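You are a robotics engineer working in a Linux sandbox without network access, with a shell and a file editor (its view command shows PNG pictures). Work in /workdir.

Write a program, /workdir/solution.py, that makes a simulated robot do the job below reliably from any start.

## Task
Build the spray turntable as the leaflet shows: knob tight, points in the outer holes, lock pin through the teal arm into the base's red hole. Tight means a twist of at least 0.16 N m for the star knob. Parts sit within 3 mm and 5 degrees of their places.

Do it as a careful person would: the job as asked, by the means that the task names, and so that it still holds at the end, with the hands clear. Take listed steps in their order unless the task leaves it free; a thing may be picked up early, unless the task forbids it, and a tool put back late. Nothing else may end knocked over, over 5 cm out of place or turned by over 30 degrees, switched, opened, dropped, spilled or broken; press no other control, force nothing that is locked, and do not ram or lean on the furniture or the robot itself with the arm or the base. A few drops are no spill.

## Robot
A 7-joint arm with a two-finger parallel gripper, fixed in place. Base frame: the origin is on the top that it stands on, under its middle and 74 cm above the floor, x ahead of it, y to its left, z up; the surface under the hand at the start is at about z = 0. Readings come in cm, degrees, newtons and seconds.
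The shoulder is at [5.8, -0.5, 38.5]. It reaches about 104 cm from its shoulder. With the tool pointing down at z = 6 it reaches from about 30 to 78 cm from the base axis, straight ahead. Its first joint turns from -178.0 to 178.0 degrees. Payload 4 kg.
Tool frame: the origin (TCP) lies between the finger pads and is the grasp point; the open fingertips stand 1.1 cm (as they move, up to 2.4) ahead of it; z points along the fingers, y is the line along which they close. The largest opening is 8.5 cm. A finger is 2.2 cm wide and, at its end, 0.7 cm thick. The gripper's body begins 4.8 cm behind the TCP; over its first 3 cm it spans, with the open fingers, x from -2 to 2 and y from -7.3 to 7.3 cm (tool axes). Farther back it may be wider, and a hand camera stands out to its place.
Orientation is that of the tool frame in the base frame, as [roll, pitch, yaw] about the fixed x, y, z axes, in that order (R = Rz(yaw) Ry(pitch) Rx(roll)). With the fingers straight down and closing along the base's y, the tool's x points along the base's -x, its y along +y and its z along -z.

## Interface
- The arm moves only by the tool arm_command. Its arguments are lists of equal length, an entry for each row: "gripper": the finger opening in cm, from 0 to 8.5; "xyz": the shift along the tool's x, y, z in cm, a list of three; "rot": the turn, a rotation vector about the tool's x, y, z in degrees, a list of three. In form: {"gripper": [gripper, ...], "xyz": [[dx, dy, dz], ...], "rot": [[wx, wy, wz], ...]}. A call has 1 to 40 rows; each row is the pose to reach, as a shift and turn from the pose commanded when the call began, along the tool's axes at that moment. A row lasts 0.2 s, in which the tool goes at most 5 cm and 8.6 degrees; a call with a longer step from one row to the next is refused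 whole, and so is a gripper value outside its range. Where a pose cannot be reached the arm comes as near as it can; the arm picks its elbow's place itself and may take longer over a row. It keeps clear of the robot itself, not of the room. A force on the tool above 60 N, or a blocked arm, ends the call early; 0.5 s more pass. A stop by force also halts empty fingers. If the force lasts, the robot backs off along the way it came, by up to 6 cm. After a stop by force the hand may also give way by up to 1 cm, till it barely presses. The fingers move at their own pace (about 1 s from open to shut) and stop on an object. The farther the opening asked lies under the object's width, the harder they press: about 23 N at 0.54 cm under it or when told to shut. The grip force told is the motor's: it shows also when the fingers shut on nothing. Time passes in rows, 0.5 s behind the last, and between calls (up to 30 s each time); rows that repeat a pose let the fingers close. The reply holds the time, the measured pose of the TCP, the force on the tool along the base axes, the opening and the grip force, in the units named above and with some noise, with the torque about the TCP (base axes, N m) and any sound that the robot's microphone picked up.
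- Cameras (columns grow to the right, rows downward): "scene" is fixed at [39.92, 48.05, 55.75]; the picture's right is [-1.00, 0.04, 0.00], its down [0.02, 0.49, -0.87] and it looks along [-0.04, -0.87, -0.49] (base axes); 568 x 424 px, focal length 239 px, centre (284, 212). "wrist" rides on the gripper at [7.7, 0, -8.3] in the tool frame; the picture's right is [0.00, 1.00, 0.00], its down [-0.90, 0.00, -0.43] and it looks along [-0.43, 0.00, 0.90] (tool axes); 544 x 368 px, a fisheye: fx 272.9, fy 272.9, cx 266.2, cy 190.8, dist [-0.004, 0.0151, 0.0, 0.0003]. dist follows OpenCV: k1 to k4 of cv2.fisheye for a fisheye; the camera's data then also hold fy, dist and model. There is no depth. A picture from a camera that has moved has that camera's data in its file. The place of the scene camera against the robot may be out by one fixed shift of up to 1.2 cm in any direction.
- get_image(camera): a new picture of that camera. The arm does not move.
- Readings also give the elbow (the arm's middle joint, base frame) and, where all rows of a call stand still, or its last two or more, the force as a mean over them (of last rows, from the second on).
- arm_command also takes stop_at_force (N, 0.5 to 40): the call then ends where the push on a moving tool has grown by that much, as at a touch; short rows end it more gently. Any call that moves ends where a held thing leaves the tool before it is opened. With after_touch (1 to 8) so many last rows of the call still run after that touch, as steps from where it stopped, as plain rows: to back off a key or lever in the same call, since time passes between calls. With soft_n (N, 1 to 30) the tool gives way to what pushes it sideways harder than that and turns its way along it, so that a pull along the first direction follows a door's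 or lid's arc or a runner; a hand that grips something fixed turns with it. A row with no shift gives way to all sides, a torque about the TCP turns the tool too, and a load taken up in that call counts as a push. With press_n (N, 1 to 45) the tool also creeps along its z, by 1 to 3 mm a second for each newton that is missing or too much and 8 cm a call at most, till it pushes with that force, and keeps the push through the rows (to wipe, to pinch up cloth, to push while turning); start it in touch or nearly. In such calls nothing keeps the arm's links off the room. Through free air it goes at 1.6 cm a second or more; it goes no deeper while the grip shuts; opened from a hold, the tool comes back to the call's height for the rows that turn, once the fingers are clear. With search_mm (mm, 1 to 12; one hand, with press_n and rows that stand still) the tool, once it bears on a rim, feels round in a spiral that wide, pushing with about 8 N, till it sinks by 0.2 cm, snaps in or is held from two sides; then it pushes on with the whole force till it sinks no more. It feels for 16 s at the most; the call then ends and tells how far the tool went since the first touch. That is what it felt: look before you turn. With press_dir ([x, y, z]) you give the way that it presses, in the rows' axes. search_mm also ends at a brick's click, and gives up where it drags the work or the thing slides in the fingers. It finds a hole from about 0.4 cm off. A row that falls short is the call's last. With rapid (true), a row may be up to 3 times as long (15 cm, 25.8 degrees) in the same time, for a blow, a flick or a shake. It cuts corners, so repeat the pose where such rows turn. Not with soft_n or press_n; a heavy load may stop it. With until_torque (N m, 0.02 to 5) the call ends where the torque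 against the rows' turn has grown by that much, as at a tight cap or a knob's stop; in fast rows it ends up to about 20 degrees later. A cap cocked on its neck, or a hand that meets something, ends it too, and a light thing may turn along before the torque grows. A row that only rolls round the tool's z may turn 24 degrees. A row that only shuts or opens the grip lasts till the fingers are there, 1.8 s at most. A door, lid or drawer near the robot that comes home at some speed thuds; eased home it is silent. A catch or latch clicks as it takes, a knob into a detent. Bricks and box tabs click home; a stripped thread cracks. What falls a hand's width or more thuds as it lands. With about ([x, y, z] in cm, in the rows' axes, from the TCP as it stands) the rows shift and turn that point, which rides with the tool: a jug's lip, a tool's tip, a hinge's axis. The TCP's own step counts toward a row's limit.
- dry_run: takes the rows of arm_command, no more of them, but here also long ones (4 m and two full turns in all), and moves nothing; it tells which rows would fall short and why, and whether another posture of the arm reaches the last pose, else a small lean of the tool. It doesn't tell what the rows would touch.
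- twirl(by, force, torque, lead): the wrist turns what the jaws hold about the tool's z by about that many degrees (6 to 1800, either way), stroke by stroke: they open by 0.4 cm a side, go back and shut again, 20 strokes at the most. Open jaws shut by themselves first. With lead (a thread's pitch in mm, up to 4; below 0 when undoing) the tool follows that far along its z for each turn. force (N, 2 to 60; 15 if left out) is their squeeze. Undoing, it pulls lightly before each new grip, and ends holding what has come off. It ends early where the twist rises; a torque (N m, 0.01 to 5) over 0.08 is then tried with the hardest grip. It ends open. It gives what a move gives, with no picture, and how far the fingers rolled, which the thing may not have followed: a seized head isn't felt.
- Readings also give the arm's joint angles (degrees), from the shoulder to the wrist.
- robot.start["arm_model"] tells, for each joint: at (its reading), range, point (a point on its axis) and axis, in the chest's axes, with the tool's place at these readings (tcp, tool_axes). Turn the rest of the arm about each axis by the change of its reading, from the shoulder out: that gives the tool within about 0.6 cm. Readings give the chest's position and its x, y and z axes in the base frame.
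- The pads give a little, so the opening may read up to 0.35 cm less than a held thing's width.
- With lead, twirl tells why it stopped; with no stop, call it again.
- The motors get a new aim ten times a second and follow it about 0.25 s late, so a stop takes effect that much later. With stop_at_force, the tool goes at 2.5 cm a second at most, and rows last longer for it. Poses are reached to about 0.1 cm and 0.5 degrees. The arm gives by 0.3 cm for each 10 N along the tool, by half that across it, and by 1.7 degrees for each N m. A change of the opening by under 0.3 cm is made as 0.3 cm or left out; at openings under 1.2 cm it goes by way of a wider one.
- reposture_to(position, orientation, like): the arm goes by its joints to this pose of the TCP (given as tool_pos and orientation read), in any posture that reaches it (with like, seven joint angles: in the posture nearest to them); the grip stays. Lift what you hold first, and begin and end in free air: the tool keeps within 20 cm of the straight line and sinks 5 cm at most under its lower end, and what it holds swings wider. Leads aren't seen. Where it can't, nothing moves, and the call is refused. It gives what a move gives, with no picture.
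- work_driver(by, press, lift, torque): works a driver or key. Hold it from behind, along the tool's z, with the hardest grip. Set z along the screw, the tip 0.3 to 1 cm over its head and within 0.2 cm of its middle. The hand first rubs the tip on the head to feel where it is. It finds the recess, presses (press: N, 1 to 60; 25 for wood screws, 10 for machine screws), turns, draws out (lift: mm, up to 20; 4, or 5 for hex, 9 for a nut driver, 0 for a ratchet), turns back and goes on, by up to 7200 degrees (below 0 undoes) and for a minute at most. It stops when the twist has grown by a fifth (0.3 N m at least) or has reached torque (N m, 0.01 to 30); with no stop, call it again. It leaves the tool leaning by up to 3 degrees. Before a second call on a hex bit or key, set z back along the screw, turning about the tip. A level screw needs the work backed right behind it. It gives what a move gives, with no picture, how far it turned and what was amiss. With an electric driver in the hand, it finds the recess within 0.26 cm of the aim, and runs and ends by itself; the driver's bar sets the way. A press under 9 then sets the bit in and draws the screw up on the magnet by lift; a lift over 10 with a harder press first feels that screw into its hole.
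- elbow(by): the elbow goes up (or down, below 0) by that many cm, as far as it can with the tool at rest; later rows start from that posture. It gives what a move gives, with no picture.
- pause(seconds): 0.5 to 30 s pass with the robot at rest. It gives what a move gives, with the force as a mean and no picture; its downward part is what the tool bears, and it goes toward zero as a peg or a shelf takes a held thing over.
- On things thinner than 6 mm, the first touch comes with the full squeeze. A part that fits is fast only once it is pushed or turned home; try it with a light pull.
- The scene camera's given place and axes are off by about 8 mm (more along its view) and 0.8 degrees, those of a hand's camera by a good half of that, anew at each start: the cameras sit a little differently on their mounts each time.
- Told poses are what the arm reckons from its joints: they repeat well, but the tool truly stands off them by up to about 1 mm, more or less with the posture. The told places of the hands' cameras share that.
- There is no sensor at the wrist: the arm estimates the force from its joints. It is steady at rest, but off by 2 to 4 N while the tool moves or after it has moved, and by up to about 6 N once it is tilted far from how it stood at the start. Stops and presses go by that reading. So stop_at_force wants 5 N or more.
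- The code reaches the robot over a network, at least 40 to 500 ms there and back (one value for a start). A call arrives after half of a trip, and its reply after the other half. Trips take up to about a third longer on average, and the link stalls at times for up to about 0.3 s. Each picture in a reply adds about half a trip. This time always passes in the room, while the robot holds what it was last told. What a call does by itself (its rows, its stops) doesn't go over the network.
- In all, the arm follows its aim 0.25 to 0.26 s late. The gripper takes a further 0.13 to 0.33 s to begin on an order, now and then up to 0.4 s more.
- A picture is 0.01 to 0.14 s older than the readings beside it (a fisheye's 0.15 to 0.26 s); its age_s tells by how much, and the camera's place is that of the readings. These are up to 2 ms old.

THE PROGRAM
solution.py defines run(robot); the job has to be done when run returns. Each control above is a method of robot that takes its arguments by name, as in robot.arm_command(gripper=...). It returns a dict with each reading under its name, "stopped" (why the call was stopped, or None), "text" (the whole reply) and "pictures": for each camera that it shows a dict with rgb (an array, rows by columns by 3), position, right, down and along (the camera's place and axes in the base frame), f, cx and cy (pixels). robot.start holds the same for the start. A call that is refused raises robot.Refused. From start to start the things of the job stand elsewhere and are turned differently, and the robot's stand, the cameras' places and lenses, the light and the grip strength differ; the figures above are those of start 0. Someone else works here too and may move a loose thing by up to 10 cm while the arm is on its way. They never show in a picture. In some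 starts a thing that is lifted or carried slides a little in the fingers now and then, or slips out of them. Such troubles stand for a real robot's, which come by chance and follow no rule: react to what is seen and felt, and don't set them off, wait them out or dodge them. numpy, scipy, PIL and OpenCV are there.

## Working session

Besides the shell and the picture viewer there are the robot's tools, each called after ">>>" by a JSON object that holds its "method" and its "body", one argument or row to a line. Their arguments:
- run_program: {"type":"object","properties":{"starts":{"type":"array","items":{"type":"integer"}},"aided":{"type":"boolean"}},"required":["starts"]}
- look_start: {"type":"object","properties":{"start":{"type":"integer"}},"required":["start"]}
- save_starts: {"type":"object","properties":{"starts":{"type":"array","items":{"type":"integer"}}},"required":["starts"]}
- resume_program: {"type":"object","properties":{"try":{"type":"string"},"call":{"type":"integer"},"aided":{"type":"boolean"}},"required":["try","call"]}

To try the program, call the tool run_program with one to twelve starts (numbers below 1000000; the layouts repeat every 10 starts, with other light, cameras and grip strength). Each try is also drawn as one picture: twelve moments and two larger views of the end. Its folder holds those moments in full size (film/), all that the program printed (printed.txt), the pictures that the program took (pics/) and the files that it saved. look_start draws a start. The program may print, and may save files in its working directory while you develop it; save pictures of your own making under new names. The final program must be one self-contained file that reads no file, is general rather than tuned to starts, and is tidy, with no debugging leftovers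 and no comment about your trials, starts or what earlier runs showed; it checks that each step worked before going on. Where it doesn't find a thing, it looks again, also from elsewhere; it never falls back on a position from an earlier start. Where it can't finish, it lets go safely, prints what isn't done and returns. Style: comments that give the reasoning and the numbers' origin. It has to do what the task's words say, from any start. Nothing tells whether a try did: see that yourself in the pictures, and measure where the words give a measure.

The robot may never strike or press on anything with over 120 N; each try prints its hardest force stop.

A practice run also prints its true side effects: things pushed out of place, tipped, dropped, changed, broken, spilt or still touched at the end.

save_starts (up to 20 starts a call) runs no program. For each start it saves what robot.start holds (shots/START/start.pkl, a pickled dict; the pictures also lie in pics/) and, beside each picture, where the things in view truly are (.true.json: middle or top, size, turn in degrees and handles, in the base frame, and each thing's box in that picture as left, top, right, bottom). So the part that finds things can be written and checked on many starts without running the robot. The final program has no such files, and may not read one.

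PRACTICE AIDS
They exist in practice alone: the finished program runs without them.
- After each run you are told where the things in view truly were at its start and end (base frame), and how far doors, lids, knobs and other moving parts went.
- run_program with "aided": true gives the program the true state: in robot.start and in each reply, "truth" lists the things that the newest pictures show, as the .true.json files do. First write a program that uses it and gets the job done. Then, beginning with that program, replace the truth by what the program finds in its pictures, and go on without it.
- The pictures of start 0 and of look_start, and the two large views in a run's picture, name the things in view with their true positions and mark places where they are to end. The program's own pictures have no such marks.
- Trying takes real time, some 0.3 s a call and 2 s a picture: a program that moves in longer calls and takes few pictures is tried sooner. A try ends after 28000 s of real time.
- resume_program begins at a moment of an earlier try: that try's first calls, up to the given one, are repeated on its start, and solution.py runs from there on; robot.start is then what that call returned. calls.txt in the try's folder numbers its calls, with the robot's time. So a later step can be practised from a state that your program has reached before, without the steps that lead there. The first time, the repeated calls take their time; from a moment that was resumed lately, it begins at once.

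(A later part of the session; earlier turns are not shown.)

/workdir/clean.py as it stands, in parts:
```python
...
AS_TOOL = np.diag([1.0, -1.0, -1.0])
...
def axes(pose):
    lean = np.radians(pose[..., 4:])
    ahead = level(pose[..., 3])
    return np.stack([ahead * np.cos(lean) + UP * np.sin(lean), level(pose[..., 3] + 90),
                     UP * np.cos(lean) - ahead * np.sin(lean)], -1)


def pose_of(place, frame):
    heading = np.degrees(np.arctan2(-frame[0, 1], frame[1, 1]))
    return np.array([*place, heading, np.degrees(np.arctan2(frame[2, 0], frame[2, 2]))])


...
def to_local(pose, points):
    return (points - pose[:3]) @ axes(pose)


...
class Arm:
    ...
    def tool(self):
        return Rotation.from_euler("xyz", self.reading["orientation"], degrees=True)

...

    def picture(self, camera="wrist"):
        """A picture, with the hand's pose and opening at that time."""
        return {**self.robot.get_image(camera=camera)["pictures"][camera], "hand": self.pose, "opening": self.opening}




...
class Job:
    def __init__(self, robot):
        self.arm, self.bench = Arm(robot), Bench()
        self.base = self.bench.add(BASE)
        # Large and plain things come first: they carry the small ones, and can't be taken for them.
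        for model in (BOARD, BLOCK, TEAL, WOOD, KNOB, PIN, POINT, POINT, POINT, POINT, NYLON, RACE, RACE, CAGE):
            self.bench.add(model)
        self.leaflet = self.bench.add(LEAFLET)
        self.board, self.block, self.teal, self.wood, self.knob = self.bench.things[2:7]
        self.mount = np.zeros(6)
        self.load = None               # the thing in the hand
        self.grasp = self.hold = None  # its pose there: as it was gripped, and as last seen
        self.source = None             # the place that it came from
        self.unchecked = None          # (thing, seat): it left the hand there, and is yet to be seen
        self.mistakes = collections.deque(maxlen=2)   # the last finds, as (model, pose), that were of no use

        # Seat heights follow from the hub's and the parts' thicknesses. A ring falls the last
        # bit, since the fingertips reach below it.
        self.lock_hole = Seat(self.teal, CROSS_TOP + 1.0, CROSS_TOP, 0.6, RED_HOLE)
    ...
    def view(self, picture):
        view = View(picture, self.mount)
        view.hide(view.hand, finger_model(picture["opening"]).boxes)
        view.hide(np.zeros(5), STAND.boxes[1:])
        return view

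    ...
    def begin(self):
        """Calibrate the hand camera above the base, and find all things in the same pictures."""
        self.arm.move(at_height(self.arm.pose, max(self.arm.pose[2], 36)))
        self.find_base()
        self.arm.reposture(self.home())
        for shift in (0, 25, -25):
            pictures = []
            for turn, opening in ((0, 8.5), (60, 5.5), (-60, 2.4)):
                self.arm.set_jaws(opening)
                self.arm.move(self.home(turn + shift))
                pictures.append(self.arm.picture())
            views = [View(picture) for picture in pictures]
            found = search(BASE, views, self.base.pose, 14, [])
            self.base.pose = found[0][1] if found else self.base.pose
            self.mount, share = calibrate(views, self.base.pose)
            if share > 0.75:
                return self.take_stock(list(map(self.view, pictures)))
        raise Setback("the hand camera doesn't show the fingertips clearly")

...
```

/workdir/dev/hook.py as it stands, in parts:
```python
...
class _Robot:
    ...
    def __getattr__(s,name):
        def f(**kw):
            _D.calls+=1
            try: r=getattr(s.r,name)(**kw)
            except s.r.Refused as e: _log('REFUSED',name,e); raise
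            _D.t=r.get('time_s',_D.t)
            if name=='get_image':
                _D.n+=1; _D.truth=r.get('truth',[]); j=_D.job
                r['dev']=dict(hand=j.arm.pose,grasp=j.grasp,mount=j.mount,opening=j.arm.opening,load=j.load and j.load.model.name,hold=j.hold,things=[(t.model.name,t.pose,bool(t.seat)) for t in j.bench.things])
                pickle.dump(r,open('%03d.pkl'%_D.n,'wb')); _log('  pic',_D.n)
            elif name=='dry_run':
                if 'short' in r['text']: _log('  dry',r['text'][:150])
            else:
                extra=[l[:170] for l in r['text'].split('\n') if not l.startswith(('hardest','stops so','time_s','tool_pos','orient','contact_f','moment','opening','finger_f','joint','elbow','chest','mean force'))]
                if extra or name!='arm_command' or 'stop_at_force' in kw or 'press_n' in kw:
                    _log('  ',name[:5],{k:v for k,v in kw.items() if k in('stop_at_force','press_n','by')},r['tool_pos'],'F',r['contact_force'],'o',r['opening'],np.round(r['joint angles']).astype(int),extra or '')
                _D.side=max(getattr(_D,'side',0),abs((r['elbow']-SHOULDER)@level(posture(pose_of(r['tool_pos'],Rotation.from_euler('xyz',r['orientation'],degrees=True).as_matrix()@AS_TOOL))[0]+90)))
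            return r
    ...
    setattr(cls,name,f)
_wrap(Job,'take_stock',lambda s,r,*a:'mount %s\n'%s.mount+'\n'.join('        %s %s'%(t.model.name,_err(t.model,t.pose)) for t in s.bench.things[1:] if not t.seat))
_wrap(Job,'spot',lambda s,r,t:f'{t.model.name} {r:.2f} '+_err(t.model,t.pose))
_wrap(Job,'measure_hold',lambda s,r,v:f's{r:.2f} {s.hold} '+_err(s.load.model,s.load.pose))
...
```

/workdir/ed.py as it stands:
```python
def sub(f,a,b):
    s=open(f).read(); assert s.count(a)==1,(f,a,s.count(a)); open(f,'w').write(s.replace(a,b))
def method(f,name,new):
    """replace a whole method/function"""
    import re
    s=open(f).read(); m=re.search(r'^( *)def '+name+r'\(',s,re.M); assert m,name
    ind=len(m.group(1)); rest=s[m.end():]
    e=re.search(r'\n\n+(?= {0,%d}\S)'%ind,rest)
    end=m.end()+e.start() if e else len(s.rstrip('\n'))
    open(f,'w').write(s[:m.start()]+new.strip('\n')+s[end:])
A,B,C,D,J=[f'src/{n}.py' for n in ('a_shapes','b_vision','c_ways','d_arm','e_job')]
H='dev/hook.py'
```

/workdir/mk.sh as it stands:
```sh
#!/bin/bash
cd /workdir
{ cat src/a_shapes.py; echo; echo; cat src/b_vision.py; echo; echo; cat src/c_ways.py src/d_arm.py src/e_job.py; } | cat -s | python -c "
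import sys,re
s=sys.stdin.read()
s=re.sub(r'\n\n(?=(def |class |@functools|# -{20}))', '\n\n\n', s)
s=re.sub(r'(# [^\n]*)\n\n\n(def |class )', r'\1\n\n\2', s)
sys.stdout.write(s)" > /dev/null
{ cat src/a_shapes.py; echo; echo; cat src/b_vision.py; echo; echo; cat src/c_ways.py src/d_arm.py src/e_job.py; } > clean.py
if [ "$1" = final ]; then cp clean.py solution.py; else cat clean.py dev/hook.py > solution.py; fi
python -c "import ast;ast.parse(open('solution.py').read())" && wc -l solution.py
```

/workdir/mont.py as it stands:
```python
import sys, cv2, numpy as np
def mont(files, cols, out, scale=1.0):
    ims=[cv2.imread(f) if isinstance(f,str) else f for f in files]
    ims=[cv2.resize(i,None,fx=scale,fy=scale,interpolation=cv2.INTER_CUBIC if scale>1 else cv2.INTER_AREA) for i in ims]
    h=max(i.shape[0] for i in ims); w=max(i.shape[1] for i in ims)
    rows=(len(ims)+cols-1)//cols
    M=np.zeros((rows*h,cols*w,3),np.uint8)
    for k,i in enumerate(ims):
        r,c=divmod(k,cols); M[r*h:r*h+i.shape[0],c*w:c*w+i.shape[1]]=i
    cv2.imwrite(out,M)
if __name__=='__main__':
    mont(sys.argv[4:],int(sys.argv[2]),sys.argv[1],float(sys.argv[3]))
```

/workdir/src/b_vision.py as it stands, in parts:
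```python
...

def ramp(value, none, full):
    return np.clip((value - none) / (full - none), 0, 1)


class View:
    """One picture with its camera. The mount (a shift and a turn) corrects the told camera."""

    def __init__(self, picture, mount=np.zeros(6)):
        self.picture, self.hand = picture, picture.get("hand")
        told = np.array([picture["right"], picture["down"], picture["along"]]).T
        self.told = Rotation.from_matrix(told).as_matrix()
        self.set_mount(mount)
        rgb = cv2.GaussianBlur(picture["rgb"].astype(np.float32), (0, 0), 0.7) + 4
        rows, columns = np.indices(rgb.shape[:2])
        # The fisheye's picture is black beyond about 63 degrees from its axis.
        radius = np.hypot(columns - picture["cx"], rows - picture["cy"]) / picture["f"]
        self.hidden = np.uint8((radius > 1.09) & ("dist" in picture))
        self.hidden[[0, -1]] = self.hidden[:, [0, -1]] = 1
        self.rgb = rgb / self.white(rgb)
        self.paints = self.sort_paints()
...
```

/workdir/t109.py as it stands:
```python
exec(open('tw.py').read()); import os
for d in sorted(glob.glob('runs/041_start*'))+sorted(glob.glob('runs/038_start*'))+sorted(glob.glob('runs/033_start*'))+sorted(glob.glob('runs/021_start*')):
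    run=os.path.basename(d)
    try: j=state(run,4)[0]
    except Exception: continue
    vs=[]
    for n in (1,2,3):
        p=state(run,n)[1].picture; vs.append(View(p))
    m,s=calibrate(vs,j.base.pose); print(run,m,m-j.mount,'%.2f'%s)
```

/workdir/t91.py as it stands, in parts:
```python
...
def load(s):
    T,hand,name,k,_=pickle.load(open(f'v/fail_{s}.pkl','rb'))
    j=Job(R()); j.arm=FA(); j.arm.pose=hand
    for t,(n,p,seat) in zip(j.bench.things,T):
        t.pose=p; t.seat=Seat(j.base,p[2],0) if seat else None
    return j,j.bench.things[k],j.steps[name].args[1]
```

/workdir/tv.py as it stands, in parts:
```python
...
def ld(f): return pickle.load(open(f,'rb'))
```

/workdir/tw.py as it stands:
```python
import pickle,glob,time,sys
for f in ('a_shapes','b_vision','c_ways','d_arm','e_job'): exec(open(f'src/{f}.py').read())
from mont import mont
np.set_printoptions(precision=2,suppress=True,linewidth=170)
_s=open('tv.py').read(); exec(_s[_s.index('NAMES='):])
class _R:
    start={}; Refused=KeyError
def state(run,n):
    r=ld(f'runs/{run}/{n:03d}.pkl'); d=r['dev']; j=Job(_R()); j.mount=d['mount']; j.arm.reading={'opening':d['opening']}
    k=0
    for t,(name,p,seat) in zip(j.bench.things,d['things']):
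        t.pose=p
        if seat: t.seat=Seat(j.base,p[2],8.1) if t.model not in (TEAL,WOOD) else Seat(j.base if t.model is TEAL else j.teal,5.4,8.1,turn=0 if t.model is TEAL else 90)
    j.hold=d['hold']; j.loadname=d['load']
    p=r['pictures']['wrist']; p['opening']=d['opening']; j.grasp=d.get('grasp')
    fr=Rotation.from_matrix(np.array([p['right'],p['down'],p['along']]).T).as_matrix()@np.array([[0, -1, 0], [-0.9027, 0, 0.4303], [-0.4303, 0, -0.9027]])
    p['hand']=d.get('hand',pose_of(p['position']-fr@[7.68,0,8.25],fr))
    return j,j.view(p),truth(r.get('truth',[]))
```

```bash
cd /workdir && cat > t110.py <<'E'
exec(open('tw.py').read()); import os
np.set_printoptions(precision=3)
r=ld('runs/041_start301/001.pkl'); print(r.keys()); print(r['text'])
for run in ('041_start301','041_start303','041_start309'):
    a=[]
    for n in range(1,80):
        try: r=ld(f'runs/{run}/{n:03d}.pkl')
        except Exception: break
        p=r['pictures']['wrist']; h=r['dev']['hand']
        a.append([*to_local(h,np.array(p['position'])),*(np.array(p['along'])@axes(h)),*(np.array(p['right'])@axes(h))])
    a=np.array(a); print(run); print(a[:4]); print('mean',a.mean(0)); print('std',a.std(0)); print('max',np.abs(a-np.median(a,0)).max(0))
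E
OMP_NUM_THREADS=1 timeout 550 python t110.py 2>&1 | cut -c1-300 | head -90
```

```text
dict_keys(['stopped', 'text', 'taken', 'truth', 'pictures', 'dev'])
taken
041_start301
[[ 7.484 -0.076  7.96  -0.431  0.004 -0.902 -0.001 -1.    -0.004]
 [ 7.51   0.007  7.938 -0.432 -0.003 -0.902 -0.001 -1.     0.003]
 [ 7.538 -0.077  7.923 -0.43   0.005 -0.903 -0.001 -1.    -0.006]
 [ 7.509 -0.038  7.94  -0.431  0.002 -0.902 -0.001 -1.    -0.001]]
mean [ 7.518 -0.027  7.931 -0.431  0.    -0.902 -0.    -1.    -0.   ]
std [0.026 0.035 0.018 0.001 0.003 0.    0.001 0.    0.003]
max [0.081 0.092 0.043 0.001 0.006 0.001 0.002 0.    0.006]
041_start303
[[ 7.519 -0.029  7.994 -0.431  0.    -0.902  0.002 -1.    -0.001]
 [ 7.517  0.065  7.997 -0.431 -0.006 -0.903  0.003 -1.     0.005]
 [ 7.569 -0.079  7.986 -0.431  0.002 -0.902  0.002 -1.    -0.003]
 [ 7.548 -0.05   8.023 -0.43   0.006 -0.903  0.    -1.    -0.007]]
mean [ 7.543 -0.007  8.003 -0.431 -0.    -0.903  0.002 -1.    -0.001]
std [0.02  0.042 0.018 0.001 0.003 0.    0.001 0.    0.003]
max [0.059 0.088 0.05  0.001 0.007 0.001 0.003 0.    0.007]
041_start309
[[ 7.69   0.013  8.199 -0.432 -0.001 -0.902 -0.001 -1.     0.002]
 [ 7.691  0.034  8.238 -0.431 -0.007 -0.902  0.    -1.     0.007]
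 [ 7.678 -0.004  8.272 -0.431  0.002 -0.902 -0.001 -1.    -0.001]
 [ 7.719  0.007  8.253 -0.43   0.002 -0.903 -0.001 -1.    -0.001]]
mean [ 7.702  0.008  8.254 -0.431 -0.    -0.902 -0.    -1.     0.001]
std [0.021 0.032 0.02  0.001 0.003 0.    0.001 0.    0.003]
max [0.053 0.097 0.056 0.002 0.009 0.001 0.002 0.    0.009]
```

>>> {"method": "save_starts", "body": {
  "starts": [301,303,309]
}}

```text
shots/301: start.pkl, pics/000_scene.true.json, pics/000_wrist.true.json
shots/303: start.pkl, pics/000_scene.true.json, pics/000_wrist.true.json
shots/309: start.pkl, pics/000_scene.true.json, pics/000_wrist.true.json
```

```bash
cd /workdir && diff src_038/b_vision.py src/b_vision.py; diff src_038/d_arm.py src/d_arm.py; grep -n "CAMERA_" src_038/*.py
```

```text
4,8d3
< # The hand camera's nominal place and axes (right, down, along) on the hand, as the robot tells.
< CAMERA_PLACE = np.array([7.68, 0, 8.25])
< CAMERA_AXES = np.array([[0, -1, 0], [-0.9027, 0, 0.4303], [-0.4303, 0, -0.9027]]).T
< 
< 
17c12
<         self.picture = picture
---
>         self.picture, self.hand = picture, picture.get("hand")
20,21d14
<         frame = self.told @ CAMERA_AXES.T
<         self.hand = pose_of(picture["position"] - frame @ CAMERA_PLACE, frame)
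310c303
< def calibrate(views, openings, base):
---
> def calibrate(views, base):
313,314c306,308
<     fingers = [finger_model(opening) for opening in openings]
<     # A shift of the camera looks like the opposite shift of the fingers.
---
>     fingers = [finger_model(view.picture["opening"]) for view in views]
>     # A shift of the camera looks like the opposite shift of the fingers. Four times the usual error
>     # is searched: that is 0.3 cm across the view and 0.6 cm along it.
316c310
<     shifts = np.array(list(itertools.product(ticks, ticks, np.arange(-1.8, 1.81, 0.3))))
---
>     shifts = np.array(list(itertools.product(ticks, ticks, np.arange(-2.4, 2.41, 0.3))))
100c100,101
<         return self.robot.get_image(camera=camera)["pictures"][camera]
---
>         """A picture, with the hand's pose and opening at that time."""
>         return {**self.robot.get_image(camera=camera)["pictures"][camera], "hand": self.pose, "opening": self.opening}
src_038/b_vision.py:5:CAMERA_PLACE = np.array([7.68, 0, 8.25])
src_038/b_vision.py:6:CAMERA_AXES = np.array([[0, -1, 0], [-0.9027, 0, 0.4303], [-0.4303, 0, -0.9027]]).T
src_038/b_vision.py:20:        frame = self.told @ CAMERA_AXES.T
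src_038/b_vision.py:21:        self.hand = pose_of(picture["position"] - frame @ CAMERA_PLACE, frame)
src_038/c_ways.py:62:CAMERA_SKIN = box_skin(box(3.8, 10.5, -2.2, 2.2, 7, 12), 2.5)
src_038/c_ways.py:63:WRIST_SKIN = np.vstack([CAMERA_SKIN, box_skin(drum(4.7, 14, 35), 2.5), box_skin(drum(5, 14, 24, x=4), 2.5)])
src_038/c_ways.py:216:            costs[thing.distance(to_world(hands, CAMERA_SKIN)).min(1) < 0.4] = np.inf
```

```bash
cd /workdir && cat > t111.py <<'E'
exec(open('tw.py').read()); import os
np.set_printoptions(precision=4)
for s in sorted(os.listdir('shots'),key=int):
    r=pickle.load(open(f'shots/{s}/start.pkl','rb'))
    R=_R(); R.start=r; a=Arm(R); p=r['pictures']['wrist']; fr=a.tool.as_matrix()@AS_TOOL
    print(s,r['tool_pos'],r['orientation'],(np.array(p['position'])-r['tool_pos'])@fr,np.array(p['along'])@fr,np.array(p['right'])@fr)
print(p['position'],p['along'])
E
OMP_NUM_THREADS=1 timeout 550 python t111.py 2>&1 | cut -c1-300 | tail -30
```

```text
0 [44.98, -30.46, 36.97] [180.0, 0.0, -180.0] [ 7.63 -0.04  8.24] [-0.4303  0.0003 -0.9027] [-0.0003 -1.     -0.0003]
1 [0.3, 46.04, 31.6] [179.9, 0.0, -180.0] [7.62   0.0055 8.28  ] [-0.4294 -0.0001 -0.9031] [ 0.0009 -1.     -0.0003]
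2 [38.33, 35.34, 34.19] [180.0, 0.0, 180.0] [ 7.7  -0.03  8.21] [-0.4297 -0.0007 -0.9029] [ 0.     -1.      0.0008]
3 [36.38, -22.69, 31.15] [180.0, 0.0, 180.0] [7.65 0.03 8.25] [-0.4303  0.     -0.9026] [ 0.0008 -1.     -0.0003]
4 [54.11, 5.4, 27.34] [-180.0, 0.1, -180.0] [ 7.6856 -0.02    8.2434] [-0.4297 -0.0025 -0.903 ] [ 0.0002 -1.      0.0027]
5 [48.23, 24.03, 30.22] [179.9, 0.0, -179.9] [7.7101 0.0321 8.2601] [-0.4311  0.0019 -0.9023] [-0.001  -1.     -0.0016]
6 [54.32, -2.08, 29.39] [-179.9, 0.0, -179.9] [7.75   0.0308 8.22  ] [-0.4307 -0.0011 -0.9026] [ 0.0007 -1.      0.0009]
7 [54.38, 0.53, 26.43] [180.0, 0.1, 179.9] [7.6556 0.0334 8.2434] [-0.4314 -0.0005 -0.9022] [ 0.0016 -1.     -0.0002]
8 [34.2, 33.72, 35.75] [180.0, 0.0, 180.0] [7.68 0.03 8.28] [-0.4302 -0.0017 -0.9027] [ 0.0002 -1.      0.0018]
9 [53.49, 2.32, 26.36] [-180.0, 0.1, 179.9] [7.6356 0.0034 8.2633] [-0.4288 -0.0008 -0.9033] [ 0.0005 -1.      0.0006]
10 [51.61, 17.05, 32.15] [180.0, 0.1, 179.9] [7.7156 0.0535 8.2235] [-0.4292  0.0004 -0.9033] [-0.0015 -1.      0.0002]
11 [54.16, 4.64, 35.56] [180.0, 0.1, -179.9] [7.7658 0.0464 8.2236] [-0.4292  0.0008 -0.9033] [-0.0017 -1.     -0.    ]
12 [52.39, 14.4, 35.04] [-180.0, 0.0, 180.0] [7.67 0.02 8.24] [-0.4305 -0.0001 -0.9026] [-0.0004 -1.      0.0003]
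13 [52.26, -14.83, 28.06] [180.0, 0.0, 180.0] [ 7.64 -0.02  8.23] [-0.4311  0.0015 -0.9023] [-0.0004 -1.     -0.0016]
14 [41.43, 35.24, 33.16] [180.0, 0.1, 180.0] [7.7256 0.02   8.2335] [-0.4305 -0.0021 -0.9026] [ 0.0009 -1.      0.002 ]
15 [30.07, 33.82, 36.94] [180.0, 0.0, 179.9] [ 7.71   -0.0165  8.28  ] [-0.4311 -0.0017 -0.9023] [ 0.0021 -1.      0.0008]
16 [39.19, -37.66, 32.48] [180.0, 0.0, -180.0] [ 7.66 -0.04  8.25] [-0.4313  0.0008 -0.9022] [-0.    -1.    -0.001]
17 [51.48, -17.47, 34.89] [-180.0, 0.0, 180.0] [ 7.71 -0.02  8.27] [-0.429   0.0003 -0.9033] [ 0.0005 -1.     -0.0006]
18 [51.53, -12.74, 33.79] [-180.0, 0.0, 179.9] [7.6899 0.0534 8.27  ] [-0.4307  0.0003 -0.9025] [ 0.     -1.     -0.0004]
19 [42.68, 28.59, 30.48] [180.0, 0.0, -180.0] [ 7.64 -0.01  8.24] [-0.4303  0.0013 -0.9027] [-0.0002 -1.     -0.0014]
62 [26.02, 37.9, 37.21] [-180.0, 0.0, 179.9] [ 7.72   -0.0165  8.27  ] [-0.4299  0.0004 -0.9029] [-0.0005 -1.     -0.0003]
64 [47.33, 6.68, 34.4] [-180.0, 0.0, -180.0] [7.66 0.01 8.24] [-0.4303  0.0013 -0.9027] [ 0.0011 -1.     -0.0018]
231 [53.96, 6.5, 29.93] [-180.0, 0.0, 180.0] [ 7.67 -0.02  8.08] [-0.4302  0.0003 -0.9027] [ 0.0004 -1.     -0.0006]
301 [48.4, 15.79, 31.99] [-180.0, 0.1, -179.9] [7.5162 0.0269 7.9331] [-0.4301  0.0017 -0.9028] [-0.0011 -1.     -0.0014]
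302 [39.7, 37.09, 31.75] [-179.9, 0.0, -179.9] [ 7.73   -0.0191  8.27  ] [-0.4306  0.0006 -0.9026] [-0.0007 -1.     -0.0002]
303 [45.44, 29.8, 35.97] [180.0, 0.0, -180.0] [7.6  0.01 8.01] [-0.4299 -0.0017 -0.9029] [ 0.0026 -1.      0.0006]
308 [46.38, -17.45, 36.9] [180.0, 0.0, 179.9] [7.69   0.0034 8.26  ] [-0.4292 -0.0025 -0.9033] [-0.0004 -1.      0.003 ]
309 [47.54, -28.99, 28.19] [-180.0, 0.0, -180.0] [7.64 0.03 8.26] [-0.4295  0.0011 -0.903 ] [-0.001  -1.     -0.0007]
[ 39.9  -29.02  36.45] [ 0.4295 -0.0011 -0.903 ]
```

```bash
cd /workdir && cat > e15.py <<'E'
from ed import *
sub(B,'''def ramp(value, none, full):''','''# The hand camera's axes (right, down, along) on the hand, as the robot tells them.
CAMERA_AXES = np.array([[0, -1, 0], [-0.9027, 0, 0.4303], [-0.4303, 0, -0.9027]]).T


def ramp(value, none, full):''')
sub(B,'''    """One picture with its camera. The mount (a shift and a turn) corrects the told camera."""

    def __init__(self, picture, mount=np.zeros(6)):
        self.picture, self.hand = picture, picture.get("hand")
        told = np.array([picture["right"], picture["down"], picture["along"]]).T
        self.told = Rotation.from_matrix(told).as_matrix()
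''','''    """One picture with its camera. The perch is the hand camera's told place on the hand; the
    mount (a shift and a turn) corrects the told camera."""

    def __init__(self, picture, perch=np.zeros(3), mount=np.zeros(6)):
        self.picture = picture
        told = np.array([picture["right"], picture["down"], picture["along"]]).T
        self.told = Rotation.from_matrix(told).as_matrix()
        # Taken from the camera's pose, the hand's pose agrees with the picture free of the readings' noise.
        frame = self.told @ CAMERA_AXES.T
        self.hand = pose_of(picture["position"] - frame @ perch, frame)
''')
method(D,'picture','''    def picture(self, camera="wrist"):
        """A picture, with the opening and the camera's told place on the hand."""
        picture = self.robot.get_image(camera=camera)["pictures"][camera]
        perch = self.tool.inv().apply(np.subtract(picture["position"], self.reading["tool_pos"])) @ AS_TOOL
        return {**picture, "opening": self.opening, "perch": perch}
''')
sub(J,"        self.mount = np.zeros(6)\n","        self.perch, self.mount = np.zeros(3), np.zeros(6)\n")
sub(J,"view = View(picture, self.mount)","view = View(picture, self.perch, self.mount)")
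sub(J,"            views = [View(picture) for picture in pictures]\n","""            self.perch = np.mean([picture["perch"] for picture in pictures], 0)
            views = [View(picture, self.perch) for picture in pictures]
""")
sub(H,"mount=j.mount,","mount=j.mount,perch=j.perch,")
sub(H,"'mount %s\\n'%s.mount","'mount %s perch %s\\n'%(s.mount,s.perch)")
s=open('tw.py').read()
i=s.index("    fr=Rotation"); k=s.index("    return j,j.view")
s=s[:i]+"    j.perch=d.get('perch',{'041_start301':np.array([7.52,0,7.93]),'041_start303':np.array([7.54,0,8.0])}.get(run,np.array([7.68,0,8.25])))\n"+s[k:]
open('tw.py','w').write(s)
E
python e15.py; sed -i 's/vs.append(View(p))/vs.append(View(p,j.perch))/' t109.py; OMP_NUM_THREADS=1 timeout 100 python t109.py 2>&1 | head -5; ./mk.sh; awk 'length>120' src/*.py
```

```text
041_start301 [ 0.07 -0.34 -1.52 -0.74  0.66 -0.31] [ 0.05  0.04  0.    0.05 -0.08  0.14] 0.97
041_start303 [-0.21 -0.06 -1.44 -0.18 -0.29  0.01] [ 0.04  0.03  0.    0.03 -0.04 -0.1 ] 0.99
041_start309 [ 0.56  0.03  0.3  -0.09  0.6  -0.51] [ 0.   -0.    0.01 -0.   -0.01  0.02] 0.98
038_start300 [-0.01  0.41  0.14 -0.48  0.22  0.17] [ 0.  0. -0.  0. -0.  0.] 1.00
038_start301 [ 0.06 -0.32 -1.21 -0.66  0.7  -0.41] [ 0.  0.  0. -0. -0. -0.] 0.95
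1896 solution.py
```

>>> {"method": "run_program", "body": {
  "starts": [310,311,312,313,314,315,316,317,318,319]
}}

```text
start 310: the program ran to its end; ended at 762 s after 389 calls; force stops 0; side effects: none; picture: runs/043_start310/film.png
truly, at the start (base frame, cm): turntable base middle [51.9, -11.7, 4.1], turned -46.0 degrees; bearing race middle [80.2, -18.6, 1.8], turned 170.0 degrees; roller cage middle [78.9, -25.7, 1.9], turned 170.0 degrees; bearing race middle [72.3, -17.1, 1.8], turned 170.0 degrees; lower cross arm middle [63.8, -45.0, 0.9], turned 131.0 degrees; upper cross arm middle [22.6, 0.9, 0.9], turned 132.0 degrees; nylon washer middle [71.0, -24.2, 1.8], turned 170.0 degrees; lock pin middle [35.2, 8.0, 4.4], turned 150.0 degrees; painting point middle [47.8, 7.6, 3.7], turned 150.0 degrees; painting point middle [44.8, 2.4, 3.7], turned 150.0 degrees; painting point middle [43.0, 10.4, 3.7], turned 150.0 degrees; painting point middle [40.0, 5.2, 3.7], turned 150.0 degrees; star knob middle [38.2, 13.1, 3.8], turned 150.0 degrees; leaflet middle [26.7, -35.9, 13.3], turned 123.0 degrees
truly, at the end (base frame, cm): turntable base middle [51.9, -11.7, 4.1], turned -47.0 degrees; lower cross arm middle [52.0, -11.7, 5.4], turned 132.0 degrees; upper cross arm middle [52.0, -11.7, 5.4], turned -138.0 degrees; nylon washer middle [51.9, -11.7, 6.5], turned 147.0 degrees; lock pin middle [55.7, -15.7, 4.5], turned 120.0 degrees; painting point middle [63.2, -1.7, 7.5], turned 134.0 degrees; painting point middle [41.9, -0.5, 7.5], turned 119.0 degrees; painting point middle [62.0, -22.8, 7.5], turned 120.0 degrees; painting point middle [40.8, -21.6, 7.5], turned 63.0 degrees; star knob middle [51.9, -11.7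, 8.2], turned 136.0 degrees; point block middle [41.5, 7.9, 1.2], turned 150.0 degrees; bearing board middle [75.1, -20.9, 0.8], turned 176.0 degrees; leaflet middle [26.7, -35.9, 13.3], turned 123.0 degrees
The turntable is built.
real 1781

start 311: the program ran to its end; ended at 810 s after 507 calls; force stops 0; side effects: none; picture: runs/043_start311/film.png
truly, at the start (base frame, cm): turntable base middle [35.0, 30.0, 4.1], turned 147.0 degrees; bearing race middle [66.2, 47.7, 1.8], turned -169.0 degrees; roller cage middle [67.6, 40.6, 1.9], turned -169.0 degrees; bearing race middle [58.4, 46.2, 1.8], turned -169.0 degrees; lower cross arm middle [67.6, 27.1, 0.9], turned 171.0 degrees; upper cross arm middle [5.0, 26.5, 0.9], turned -180.0 degrees; nylon washer middle [59.7, 39.1, 1.8], turned -169.0 degrees; lock pin middle [-1.8, 34.8, 4.4], turned 173.0 degrees; painting point middle [17.6, 42.9, 2.8], turned 73.0 degrees; painting point middle [9.2, 33.6, 3.7], turned 173.0 degrees; painting point middle [4.4, 40.1, 3.7], turned 173.0 degrees; painting point middle [3.7, 34.2, 3.7], turned 173.0 degrees; star knob middle [-1.1, 40.8, 3.8], turned 173.0 degrees; bearing board middle [63.0, 43.4, 0.8], turned -169.0 degrees; point block middle [4.1, 37.2, 1.2], turned 173.0 degrees
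truly, at the end (base frame, cm): turntable base middle [35.0, 30.0, 4.1], turned 147.0 degrees; lower cross arm middle [35.0, 30.0, 5.4], turned 148.0 degrees; upper cross arm middle [35.0, 30.0, 5.4], turned -122.0 degrees; nylon washer middle [35.0, 30.0, 6.5], turned 130.0 degrees; lock pin middle [30.3, 32.9, 4.5], turned 69.0 degrees; painting point middle [47.7, 22.1, 7.5], turned 16.0 degrees; painting point middle [42.9, 42.7, 7.5], turned 99.0 degrees; painting point middle [27.0, 17.3, 7.5], turned 127.0 degrees; painting point middle [22.3, 37.9, 7.5], turned 143.0 degrees; star knob middle [35.0, 30.0, 8.2], turned 73.0 degrees; leaflet middle [41.4, 2.3, 13.3], turned 172.0 degrees
wooden arm: the wooden arm is not seen in its place
The turntable is built.
real 1812

start 312: the program ran to its end; ended at 936 s after 414 calls; force stops 0; side effects: none; picture: runs/043_start312/film.png
truly, at the start (base frame, cm): turntable base middle [28.6, 41.0, 4.1], turned 13.0 degrees; bearing race middle [47.7, 6.6, 1.8], turned 56.0 degrees; roller cage middle [41.7, 10.6, 1.9], turned 56.0 degrees; bearing race middle [52.2, 13.3, 1.8], turned 56.0 degrees; lower cross arm middle [29.7, 9.6, 0.9], turned 88.0 degrees; upper cross arm middle [24.4, 75.2, 0.9], turned 92.0 degrees; nylon washer middle [46.2, 17.3, 1.8], turned 56.0 degrees; lock pin middle [34.5, 67.4, 4.4], turned 105.0 degrees; painting point middle [43.2, 58.4, 3.7], turned 105.0 degrees; painting point middle [37.4, 56.8, 3.7], turned 105.0 degrees; painting point middle [41.7, 63.7, 3.7], turned 105.0 degrees; painting point middle [35.9, 62.1, 3.7], turned 105.0 degrees; star knob middle [40.3, 69.0, 3.8], turned 105.0 degrees; leaflet middle [5.0, 44.3, 13.3], turned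 94.0 degrees
truly, at the end (base frame, cm): turntable base middle [28.6, 41.0, 4.1], turned 13.0 degrees; lower cross arm middle [28.6, 41.0, 5.4], turned -165.0 degrees; upper cross arm middle [28.6, 41.0, 5.4], turned 104.0 degrees; lock pin middle [33.9, 42.3, 4.5], turned 91.0 degrees; painting point middle [43.1, 44.7, 7.5], turned 90.0 degrees; painting point middle [32.3, 26.5, 7.5], turned 90.0 degrees; painting point middle [14.1, 37.2, 7.5], turned 90.0 degrees; painting point middle [24.8, 55.5, 7.5], turned 107.0 degrees; star knob middle [28.6, 41.0, 8.2], turned 151.0 degrees; leaflet middle [1.8, 44.0, 13.3], turned 95.0 degrees; point block middle [38.7, 62.8, 1.2], turned 105.0 degrees
wooden arm: stopped in row 6: the held thing left the tool; the commanded pose is now the measured one
  the wooden arm has left the fingers
The turntable is built.
real 1708

start 313: the program ran to its end; ended at 893 s after 462 calls; force stops 0; side effects: none; picture: runs/043_start313/film.png
truly, at the start (base frame, cm): turntable base middle [45.5, -12.0, 4.1], turned -147.0 degrees; bearing race middle [80.0, -33.8, 1.8], turned 142.0 degrees; roller cage middle [75.5, -39.4, 1.9], turned 142.0 degrees; bearing race middle [73.7, -28.8, 1.8], turned 142.0 degrees; lower cross arm middle [59.6, -39.7, 0.9], turned 139.0 degrees; upper cross arm middle [22.0, 5.1, 0.9], turned 117.0 degrees; nylon washer middle [69.2, -34.5, 1.8], turned 142.0 degrees; lock pin middle [34.1, 26.2, 4.4], turned 112.0 degrees; painting point middle [43.8, 18.2, 3.7], turned 112.0 degrees; painting point middle [38.2, 16.0, 3.7], turned 112.0 degrees; painting point middle [41.7, 23.3, 3.7], turned 112.0 degrees; painting point middle [36.2, 21.1, 3.7],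 turned 112.0 degrees; star knob middle [39.7, 28.4, 3.8], turned 112.0 degrees; leaflet middle [28.2, -32.3, 13.3], turned 140.0 degrees
truly, at the end (base frame, cm): turntable base middle [45.5, -12.0, 4.1], turned -147.0 degrees; lower cross arm middle [45.5, -12.1, 5.4], turned -148.0 degrees; upper cross arm middle [45.6, -12.1, 5.4], turned 122.0 degrees; nylon washer middle [45.6, -12.0, 6.5], turned 82.0 degrees; lock pin middle [40.9, -15.0, 4.5], turned -110.0 degrees; painting point middle [53.6, -24.7, 7.5], turned 24.0 degrees; painting point middle [37.6, 0.6, 7.5], turned 52.0 degrees; painting point middle [32.9, -20.1, 7.5], turned 51.0 degrees; painting point middle [58.2, -4.1, 7.5], turned 83.0 degrees; star knob middle [45.5, -12.0, 8.2], turned 22.0 degrees; leaflet middle [28.2, -32.3, 13.3], turned 140.0 degrees
wooden arm: stopped in row 6: the held thing left the tool; the commanded pose is now the measured one
  the wooden arm has left the fingers
lock pin: stopped in row 5: the held thing left the tool; the commanded pose is now the measured one
  the lock pin has left the fingers
lock pin: the lock pin lies 3 cm from where it was
The turntable is built.
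real 1855

start 314: the program ran to its end; ended at 722 s after 356 calls; force stops 0; side effects: none; picture: runs/043_start314/film.png
truly, at the start (base frame, cm): turntable base middle [44.1, 15.0, 4.1], turned -131.0 degrees; bearing race middle [40.2, -13.9, 1.8], turned 48.0 degrees; roller cage middle [34.8, -9.2, 1.9], turned 48.0 degrees; bearing race middle [45.5, -8.0, 1.8], turned 48.0 degrees; lower cross arm middle [15.6, -7.5, 0.9], turned -127.0 degrees; upper cross arm middle [58.2, 45.0, 0.9], turned 33.0 degrees; nylon washer middle [40.1, -3.2, 1.8], turned 48.0 degrees; lock pin middle [66.2, 37.5, 4.4], turned 66.0 degrees; painting point middle [67.3, 25.0, 3.7], turned 66.0 degrees; painting point middle [61.8, 27.4, 3.7], turned 66.0 degrees; painting point middle [69.5, 30.1, 3.7], turned 66.0 degrees; painting point middle [64.0, 32.5, 3.7], turned 66.0 degrees; star knob middle [71.7, 35.1, 3.8], turned 66.0 degrees; leaflet middle [30.9, 51.4, 13.3], turned 66.0 degrees
truly, at the end (base frame, cm): turntable base middle [44.1, 15.0, 4.1], turned -131.0 degrees; lower cross arm middle [44.1, 15.0, 5.4], turned -131.0 degrees; upper cross arm middle [44.1, 15.0, 5.4], turned -41.0 degrees; nylon washer middle [44.1, 15.0, 6.5], turned 109.0 degrees; lock pin middle [40.5, 10.8, 4.5], turned 49.0 degrees; painting point middle [32.7, 24.8, 7.5], turned 96.0 degrees; painting point middle [54.0, 26.3, 7.5], turned 66.0 degrees; painting point middle [34.3, 3.7, 7.5], turned 51.0 degrees; painting point middle [55.5, 5.2, 7.5], turned 36.0 degrees; star knob middle [44.1, 15.0, 8.2], turned 40.0 degrees; bearing board middle [40.2, -8.6, 0.8], turned 48.0 degrees; point block middle [66.6, 31.2, 1.2], turned 66.0 degrees
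The turntable is built.
real 1416

start 315: the program ran to its end; ended at 690 s after 364 calls; force stops 0; side effects: none; picture: runs/043_start315/film.png
truly, at the start (base frame, cm): turntable base middle [45.0, -4.8, 4.1], turned -75.0 degrees; bearing race middle [84.2, -14.8, 1.8], turned 138.0 degrees; roller cage middle [79.4, -20.1, 1.9], turned 138.0 degrees; bearing race middle [78.3, -9.4, 1.8], turned 138.0 degrees; lower cross arm middle [71.1, -28.0, 0.9], turned -47.0 degrees; upper cross arm middle [23.3, 17.5, 0.9], turned 122.0 degrees; nylon washer middle [73.5, -14.8, 1.8], turned 138.0 degrees; lock pin middle [36.8, 26.9, 4.4], turned 170.0 degrees; painting point middle [48.7, 31.0, 3.7], turned 170.0 degrees; painting point middle [47.7, 25.1, 3.7], turned 170.0 degrees; painting point middle [24.6, 38.9, 2.8], turned 155.0 degrees; painting point middle [42.3, 26.0, 3.7], turned 170.0 degrees; star knob middle [37.9, 32.8, 3.8], turned 170.0 degrees; leaflet middle [28.4, -24.1, 13.3], turned 137.0 degrees; bearing board middle [78.9, -14.8, 0.8], turned 138.0 degrees
truly, at the end (base frame, cm): turntable base middle [45.0, -4.8, 4.1], turned -75.0 degrees; lower cross arm middle [45.0, -4.8, 5.4], turned -74.0 degrees; upper cross arm middle [45.0, -4.8, 5.4], turned -164.0 degrees; nylon washer middle [45.1, -4.8, 6.5], turned 91.0 degrees; lock pin middle [46.5, -10.1, 4.5], turned 80.0 degrees; painting point middle [49.1, -19.3, 7.5], turned 111.0 degrees; painting point middle [59.4, -0.7, 7.5], turned 140.0 degrees; painting point middle [30.6, -8.9, 7.5], turned 80.0 degrees; painting point middle [41.0, 9.6, 7.5], turned 155.0 degrees; star knob middle [45.0, -4.8, 8.2], turned 91.0 degrees; leaflet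 middle [28.4, -24.1, 13.3], turned 137.0 degrees
The turntable is built.
real 1441

start 316: the program ran to its end; ended at 684 s after 350 calls; force stops 0; side effects: none; picture: runs/043_start316/film.png
truly, at the start (base frame, cm): turntable base middle [50.8, -7.0, 4.1], turned 28.0 degrees; bearing race middle [81.5, -14.2, 1.8], turned 131.0 degrees; roller cage middle [76.0, -18.9, 1.9], turned 131.0 degrees; bearing race middle [76.3, -8.1, 1.8], turned 131.0 degrees; lower cross arm middle [67.2, -34.3, 0.9], turned 145.0 degrees; upper cross arm middle [27.6, 15.2, 0.9], turned 136.0 degrees; nylon washer middle [70.8, -12.8, 1.8], turned 131.0 degrees; lock pin middle [39.2, 23.2, 4.4], turned 110.0 degrees; painting point middle [48.6, 14.9, 3.7], turned 110.0 degrees; painting point middle [42.9, 12.9, 3.7], turned 110.0 degrees; painting point middle [46.7, 20.1, 3.7], turned 110.0 degrees; painting point middle [41.0, 18.1, 3.7], turned 110.0 degrees; star knob middle [44.8, 25.3, 3.8], turned 110.0 degrees; point block middle [43.9, 19.1, 1.2], turned 110.0 degrees
truly, at the end (base frame, cm): turntable base middle [50.8, -7.0, 4.1], turned 28.0 degrees; lower cross arm middle [50.8, -7.0, 5.4], turned -152.0 degrees; upper cross arm middle [50.8, -7.0, 5.4], turned 118.0 degrees; nylon washer middle [50.8, -7.0, 6.5], turned 69.0 degrees; lock pin middle [55.7, -4.4, 4.5], turned 80.0 degrees; painting point middle [43.6, 6.2, 7.5], turned 140.0 degrees; painting point middle [64.0, 0.1, 7.5], turned 55.0 degrees; painting point middle [58.0, -20.2, 7.5], turned 64.0 degrees; painting point middle [37.6, -14.1, 7.5], turned 49.0 degrees; star knob middle [50.8, -7.0, 8.2], turned 16.0 degrees; leaflet middle [30.3, -32.0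, 13.3], turned 130.0 degrees; point block middle [43.8, 19.1, 1.2], turned 110.0 degrees; bearing board middle [76.2, -13.6, 0.8], turned 130.0 degrees
The turntable is built.
real 1340

start 317: the program ran to its end; ended at 2871 s after 1045 calls; force stops 0; side effects: none; picture: runs/043_start317/film.png
truly, at the start (base frame, cm): turntable base middle [46.9, -2.6, 4.1], turned 84.0 degrees; bearing race middle [79.7, -9.0, 1.8], turned 172.0 degrees; roller cage middle [78.7, -16.1, 1.9], turned 172.0 degrees; bearing race middle [71.8, -7.9, 1.8], turned 172.0 degrees; lower cross arm middle [64.8, -28.1, 0.9], turned 122.0 degrees; upper cross arm middle [19.1, 18.0, 0.9], turned 132.0 degrees; nylon washer middle [70.8, -15.1, 1.8], turned 172.0 degrees; lock pin middle [30.6, 21.2, 4.4], turned 154.0 degrees; painting point middle [46.8, 31.3, 1.1], turned -86.0 degrees; painting point middle [40.4, 16.4, 3.7], turned 154.0 degrees; painting point middle [38.1, 24.2, 3.7], turned 154.0 degrees; painting point middle [35.5, 18.8, 3.7], turned 154.0 degrees; star knob middle [33.2, 26.6, 3.8], turned 154.0 degrees; point block middle [36.8, 21.5, 1.2], turned 154.0 degrees
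truly, at the end (base frame, cm): turntable base middle [46.9, -2.6, 4.1], turned 84.0 degrees; lower cross arm middle [46.9, -2.7, 5.4], turned -167.0 degrees; upper cross arm middle [18.4, 29.1, 2.3], turned -50.0 degrees; nylon washer middle [70.9, -14.9, 1.8], turned 172.0 degrees; lock pin middle [30.6, 21.3, 4.4], turned 154.0 degrees; painting point middle [46.8, 31.3, 1.1], turned -86.0 degrees; painting point middle [40.4, 16.4, 3.7], turned 154.0 degrees; painting point middle [38.1, 24.2, 3.7], turned 154.0 degrees; painting point middle [35.5, 18.8, 3.7], turned 154.0 degrees; star knob middle [33.2, 26.6, 3.8], turned 154.0 degrees; leaflet middle [26.6, -22.8, 13.3], turned 121.0 degrees; point block middle [36.8, 21.5, 1.2], turned 154.0 degrees
wooden arm: the wooden arm lies 8 cm from where it was
wooden arm: stopped in row 10: the held thing left the tool; the commanded pose is now the measured one
  the wooden arm has left the fingers
wooden arm: the wooden arm doesn't go in
wooden arm: the wooden arm doesn't go in
wooden arm: the wooden arm doesn't go in
wooden arm: the wooden arm doesn't go in
wooden arm: the wooden arm doesn't go in
wooden arm: the wooden arm doesn't go in
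wooden arm: the wooden arm doesn't go in
Stopped: wooden arm failed 9 times.
Not done: wooden arm, nylon washer, star knob, tightening the knob, lock pin, painting point 1, painting point 2, painting point 3, painting point 4.
real 9972

start 318: the program ran to its end; ended at 724 s after 369 calls; force stops 0; side effects: none; picture: runs/043_start318/film.png
truly, at the start (base frame, cm): turntable base middle [44.7, -2.4, 4.1], turned -41.0 degrees; bearing race middle [83.7, -19.6, 1.8], turned 159.0 degrees; roller cage middle [81.1, -26.3, 1.9], turned 159.0 degrees; bearing race middle [76.2, -16.7, 1.8], turned 159.0 degrees; lower cross arm middle [65.7, -31.0, 0.9], turned 139.0 degrees; upper cross arm middle [20.8, 15.2, 0.9], turned 141.0 degrees; nylon washer middle [73.6, -23.4, 1.8], turned 159.0 degrees; lock pin middle [39.0, 28.0, 4.4], turned 126.0 degrees; painting point middle [50.4, 22.6, 3.7], turned 126.0 degrees; painting point middle [45.5, 19.1, 3.7], turned 126.0 degrees; painting point middle [47.1, 27.0, 3.7], turned 126.0 degrees; painting point middle [42.3, 23.5, 3.7], turned 126.0 degrees; star knob middle [43.9, 31.5, 3.8], turned 126.0 degrees; leaflet middle [36.6, -30.2, 13.3], turned 148.0 degrees; bearing board middle [78.6, -21.5, 0.8], turned 159.0 degrees
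truly, at the end (base frame, cm): turntable base middle [44.7, -2.4, 4.1], turned -41.0 degrees; lower cross arm middle [44.6, -2.4, 5.4], turned 140.0 degrees; upper cross arm middle [44.6, -2.4, 5.4], turned 50.0 degrees; nylon washer middle [44.7, -2.4, 6.5], turned 100.0 degrees; lock pin middle [48.8, -6.0, 4.5], turned 64.0 degrees; painting point middle [35.0, -13.8, 7.5], turned 96.0 degrees; painting point middle [56.0, -12.1, 7.5], turned 110.0 degrees; painting point middle [33.1, 7.3, 7.5], turned 111.0 degrees; painting point middle [54.3, 9.1, 7.5], turned 111.0 degrees; star knob middle [44.7, -2.4, 8.2], turned 24.0 degrees; leaflet middle [36.6, -30.2, 13.3], turned 148.0 degrees; point block middle [44.6, 25.2, 1.2], turned 126.0 degrees
The turntable is built.
real 1321

start 319: the program ran to its end; ended at 723 s after 383 calls; force stops 0; side effects: none; picture: runs/043_start319/film.png
truly, at the start (base frame, cm): turntable base middle [44.3, -18.0, 4.1], turned 53.0 degrees; bearing race middle [74.4, -22.2, 1.8], turned 171.0 degrees; roller cage middle [73.3, -29.3, 1.9], turned 171.0 degrees; bearing race middle [66.5, -21.0, 1.8], turned 171.0 degrees; lower cross arm middle [56.8, -46.5, 0.9], turned 127.0 degrees; upper cross arm middle [23.0, 1.2, 0.9], turned 140.0 degrees; nylon washer middle [65.4, -28.1, 1.8], turned 171.0 degrees; lock pin middle [32.0, 16.6, 4.4], turned 109.0 degrees; painting point middle [41.3, 8.1, 3.7], turned 109.0 degrees; painting point middle [35.6, 6.2, 3.7], turned 109.0 degrees; painting point middle [39.5, 13.3, 3.7], turned 109.0 degrees; painting point middle [33.8, 11.4, 3.7], turned 109.0 degrees; star knob middle [37.7, 18.5, 3.8], turned 109.0 degrees; bearing board middle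 [69.9, -25.1, 0.8], turned 171.0 degrees; leaflet middle [21.9, -37.6, 13.3], turned 136.0 degrees; point block middle [36.6, 12.3, 1.2], turned 109.0 degrees
truly, at the end (base frame, cm): turntable base middle [44.3, -18.0, 4.1], turned 53.0 degrees; lower cross arm middle [44.3, -18.0, 5.4], turned -128.0 degrees; upper cross arm middle [44.3, -18.0, 5.4], turned 142.0 degrees; nylon washer middle [44.3, -18.0, 6.5], turned -130.0 degrees; lock pin middle [47.6, -13.7, 4.5], turned 92.0 degrees; painting point middle [56.1, -27.2, 7.5], turned 93.0 degrees; painting point middle [35.1, -29.9, 7.5], turned 77.0 degrees; painting point middle [32.4, -8.8, 7.5], turned 78.0 degrees; painting point middle [53.5, -6.1, 7.5], turned 94.0 degrees; star knob middle [44.3, -18.0, 8.2], turned 2.0 degrees; leaflet middle [21.9, -37.6, 13.3], turned 136.0 degrees; bearing board middle [70.6, -25.1, 0.8], turned 171.0 degrees
teal arm: a close look shows no teal arm where it was
The turntable is built.
real 1371
```

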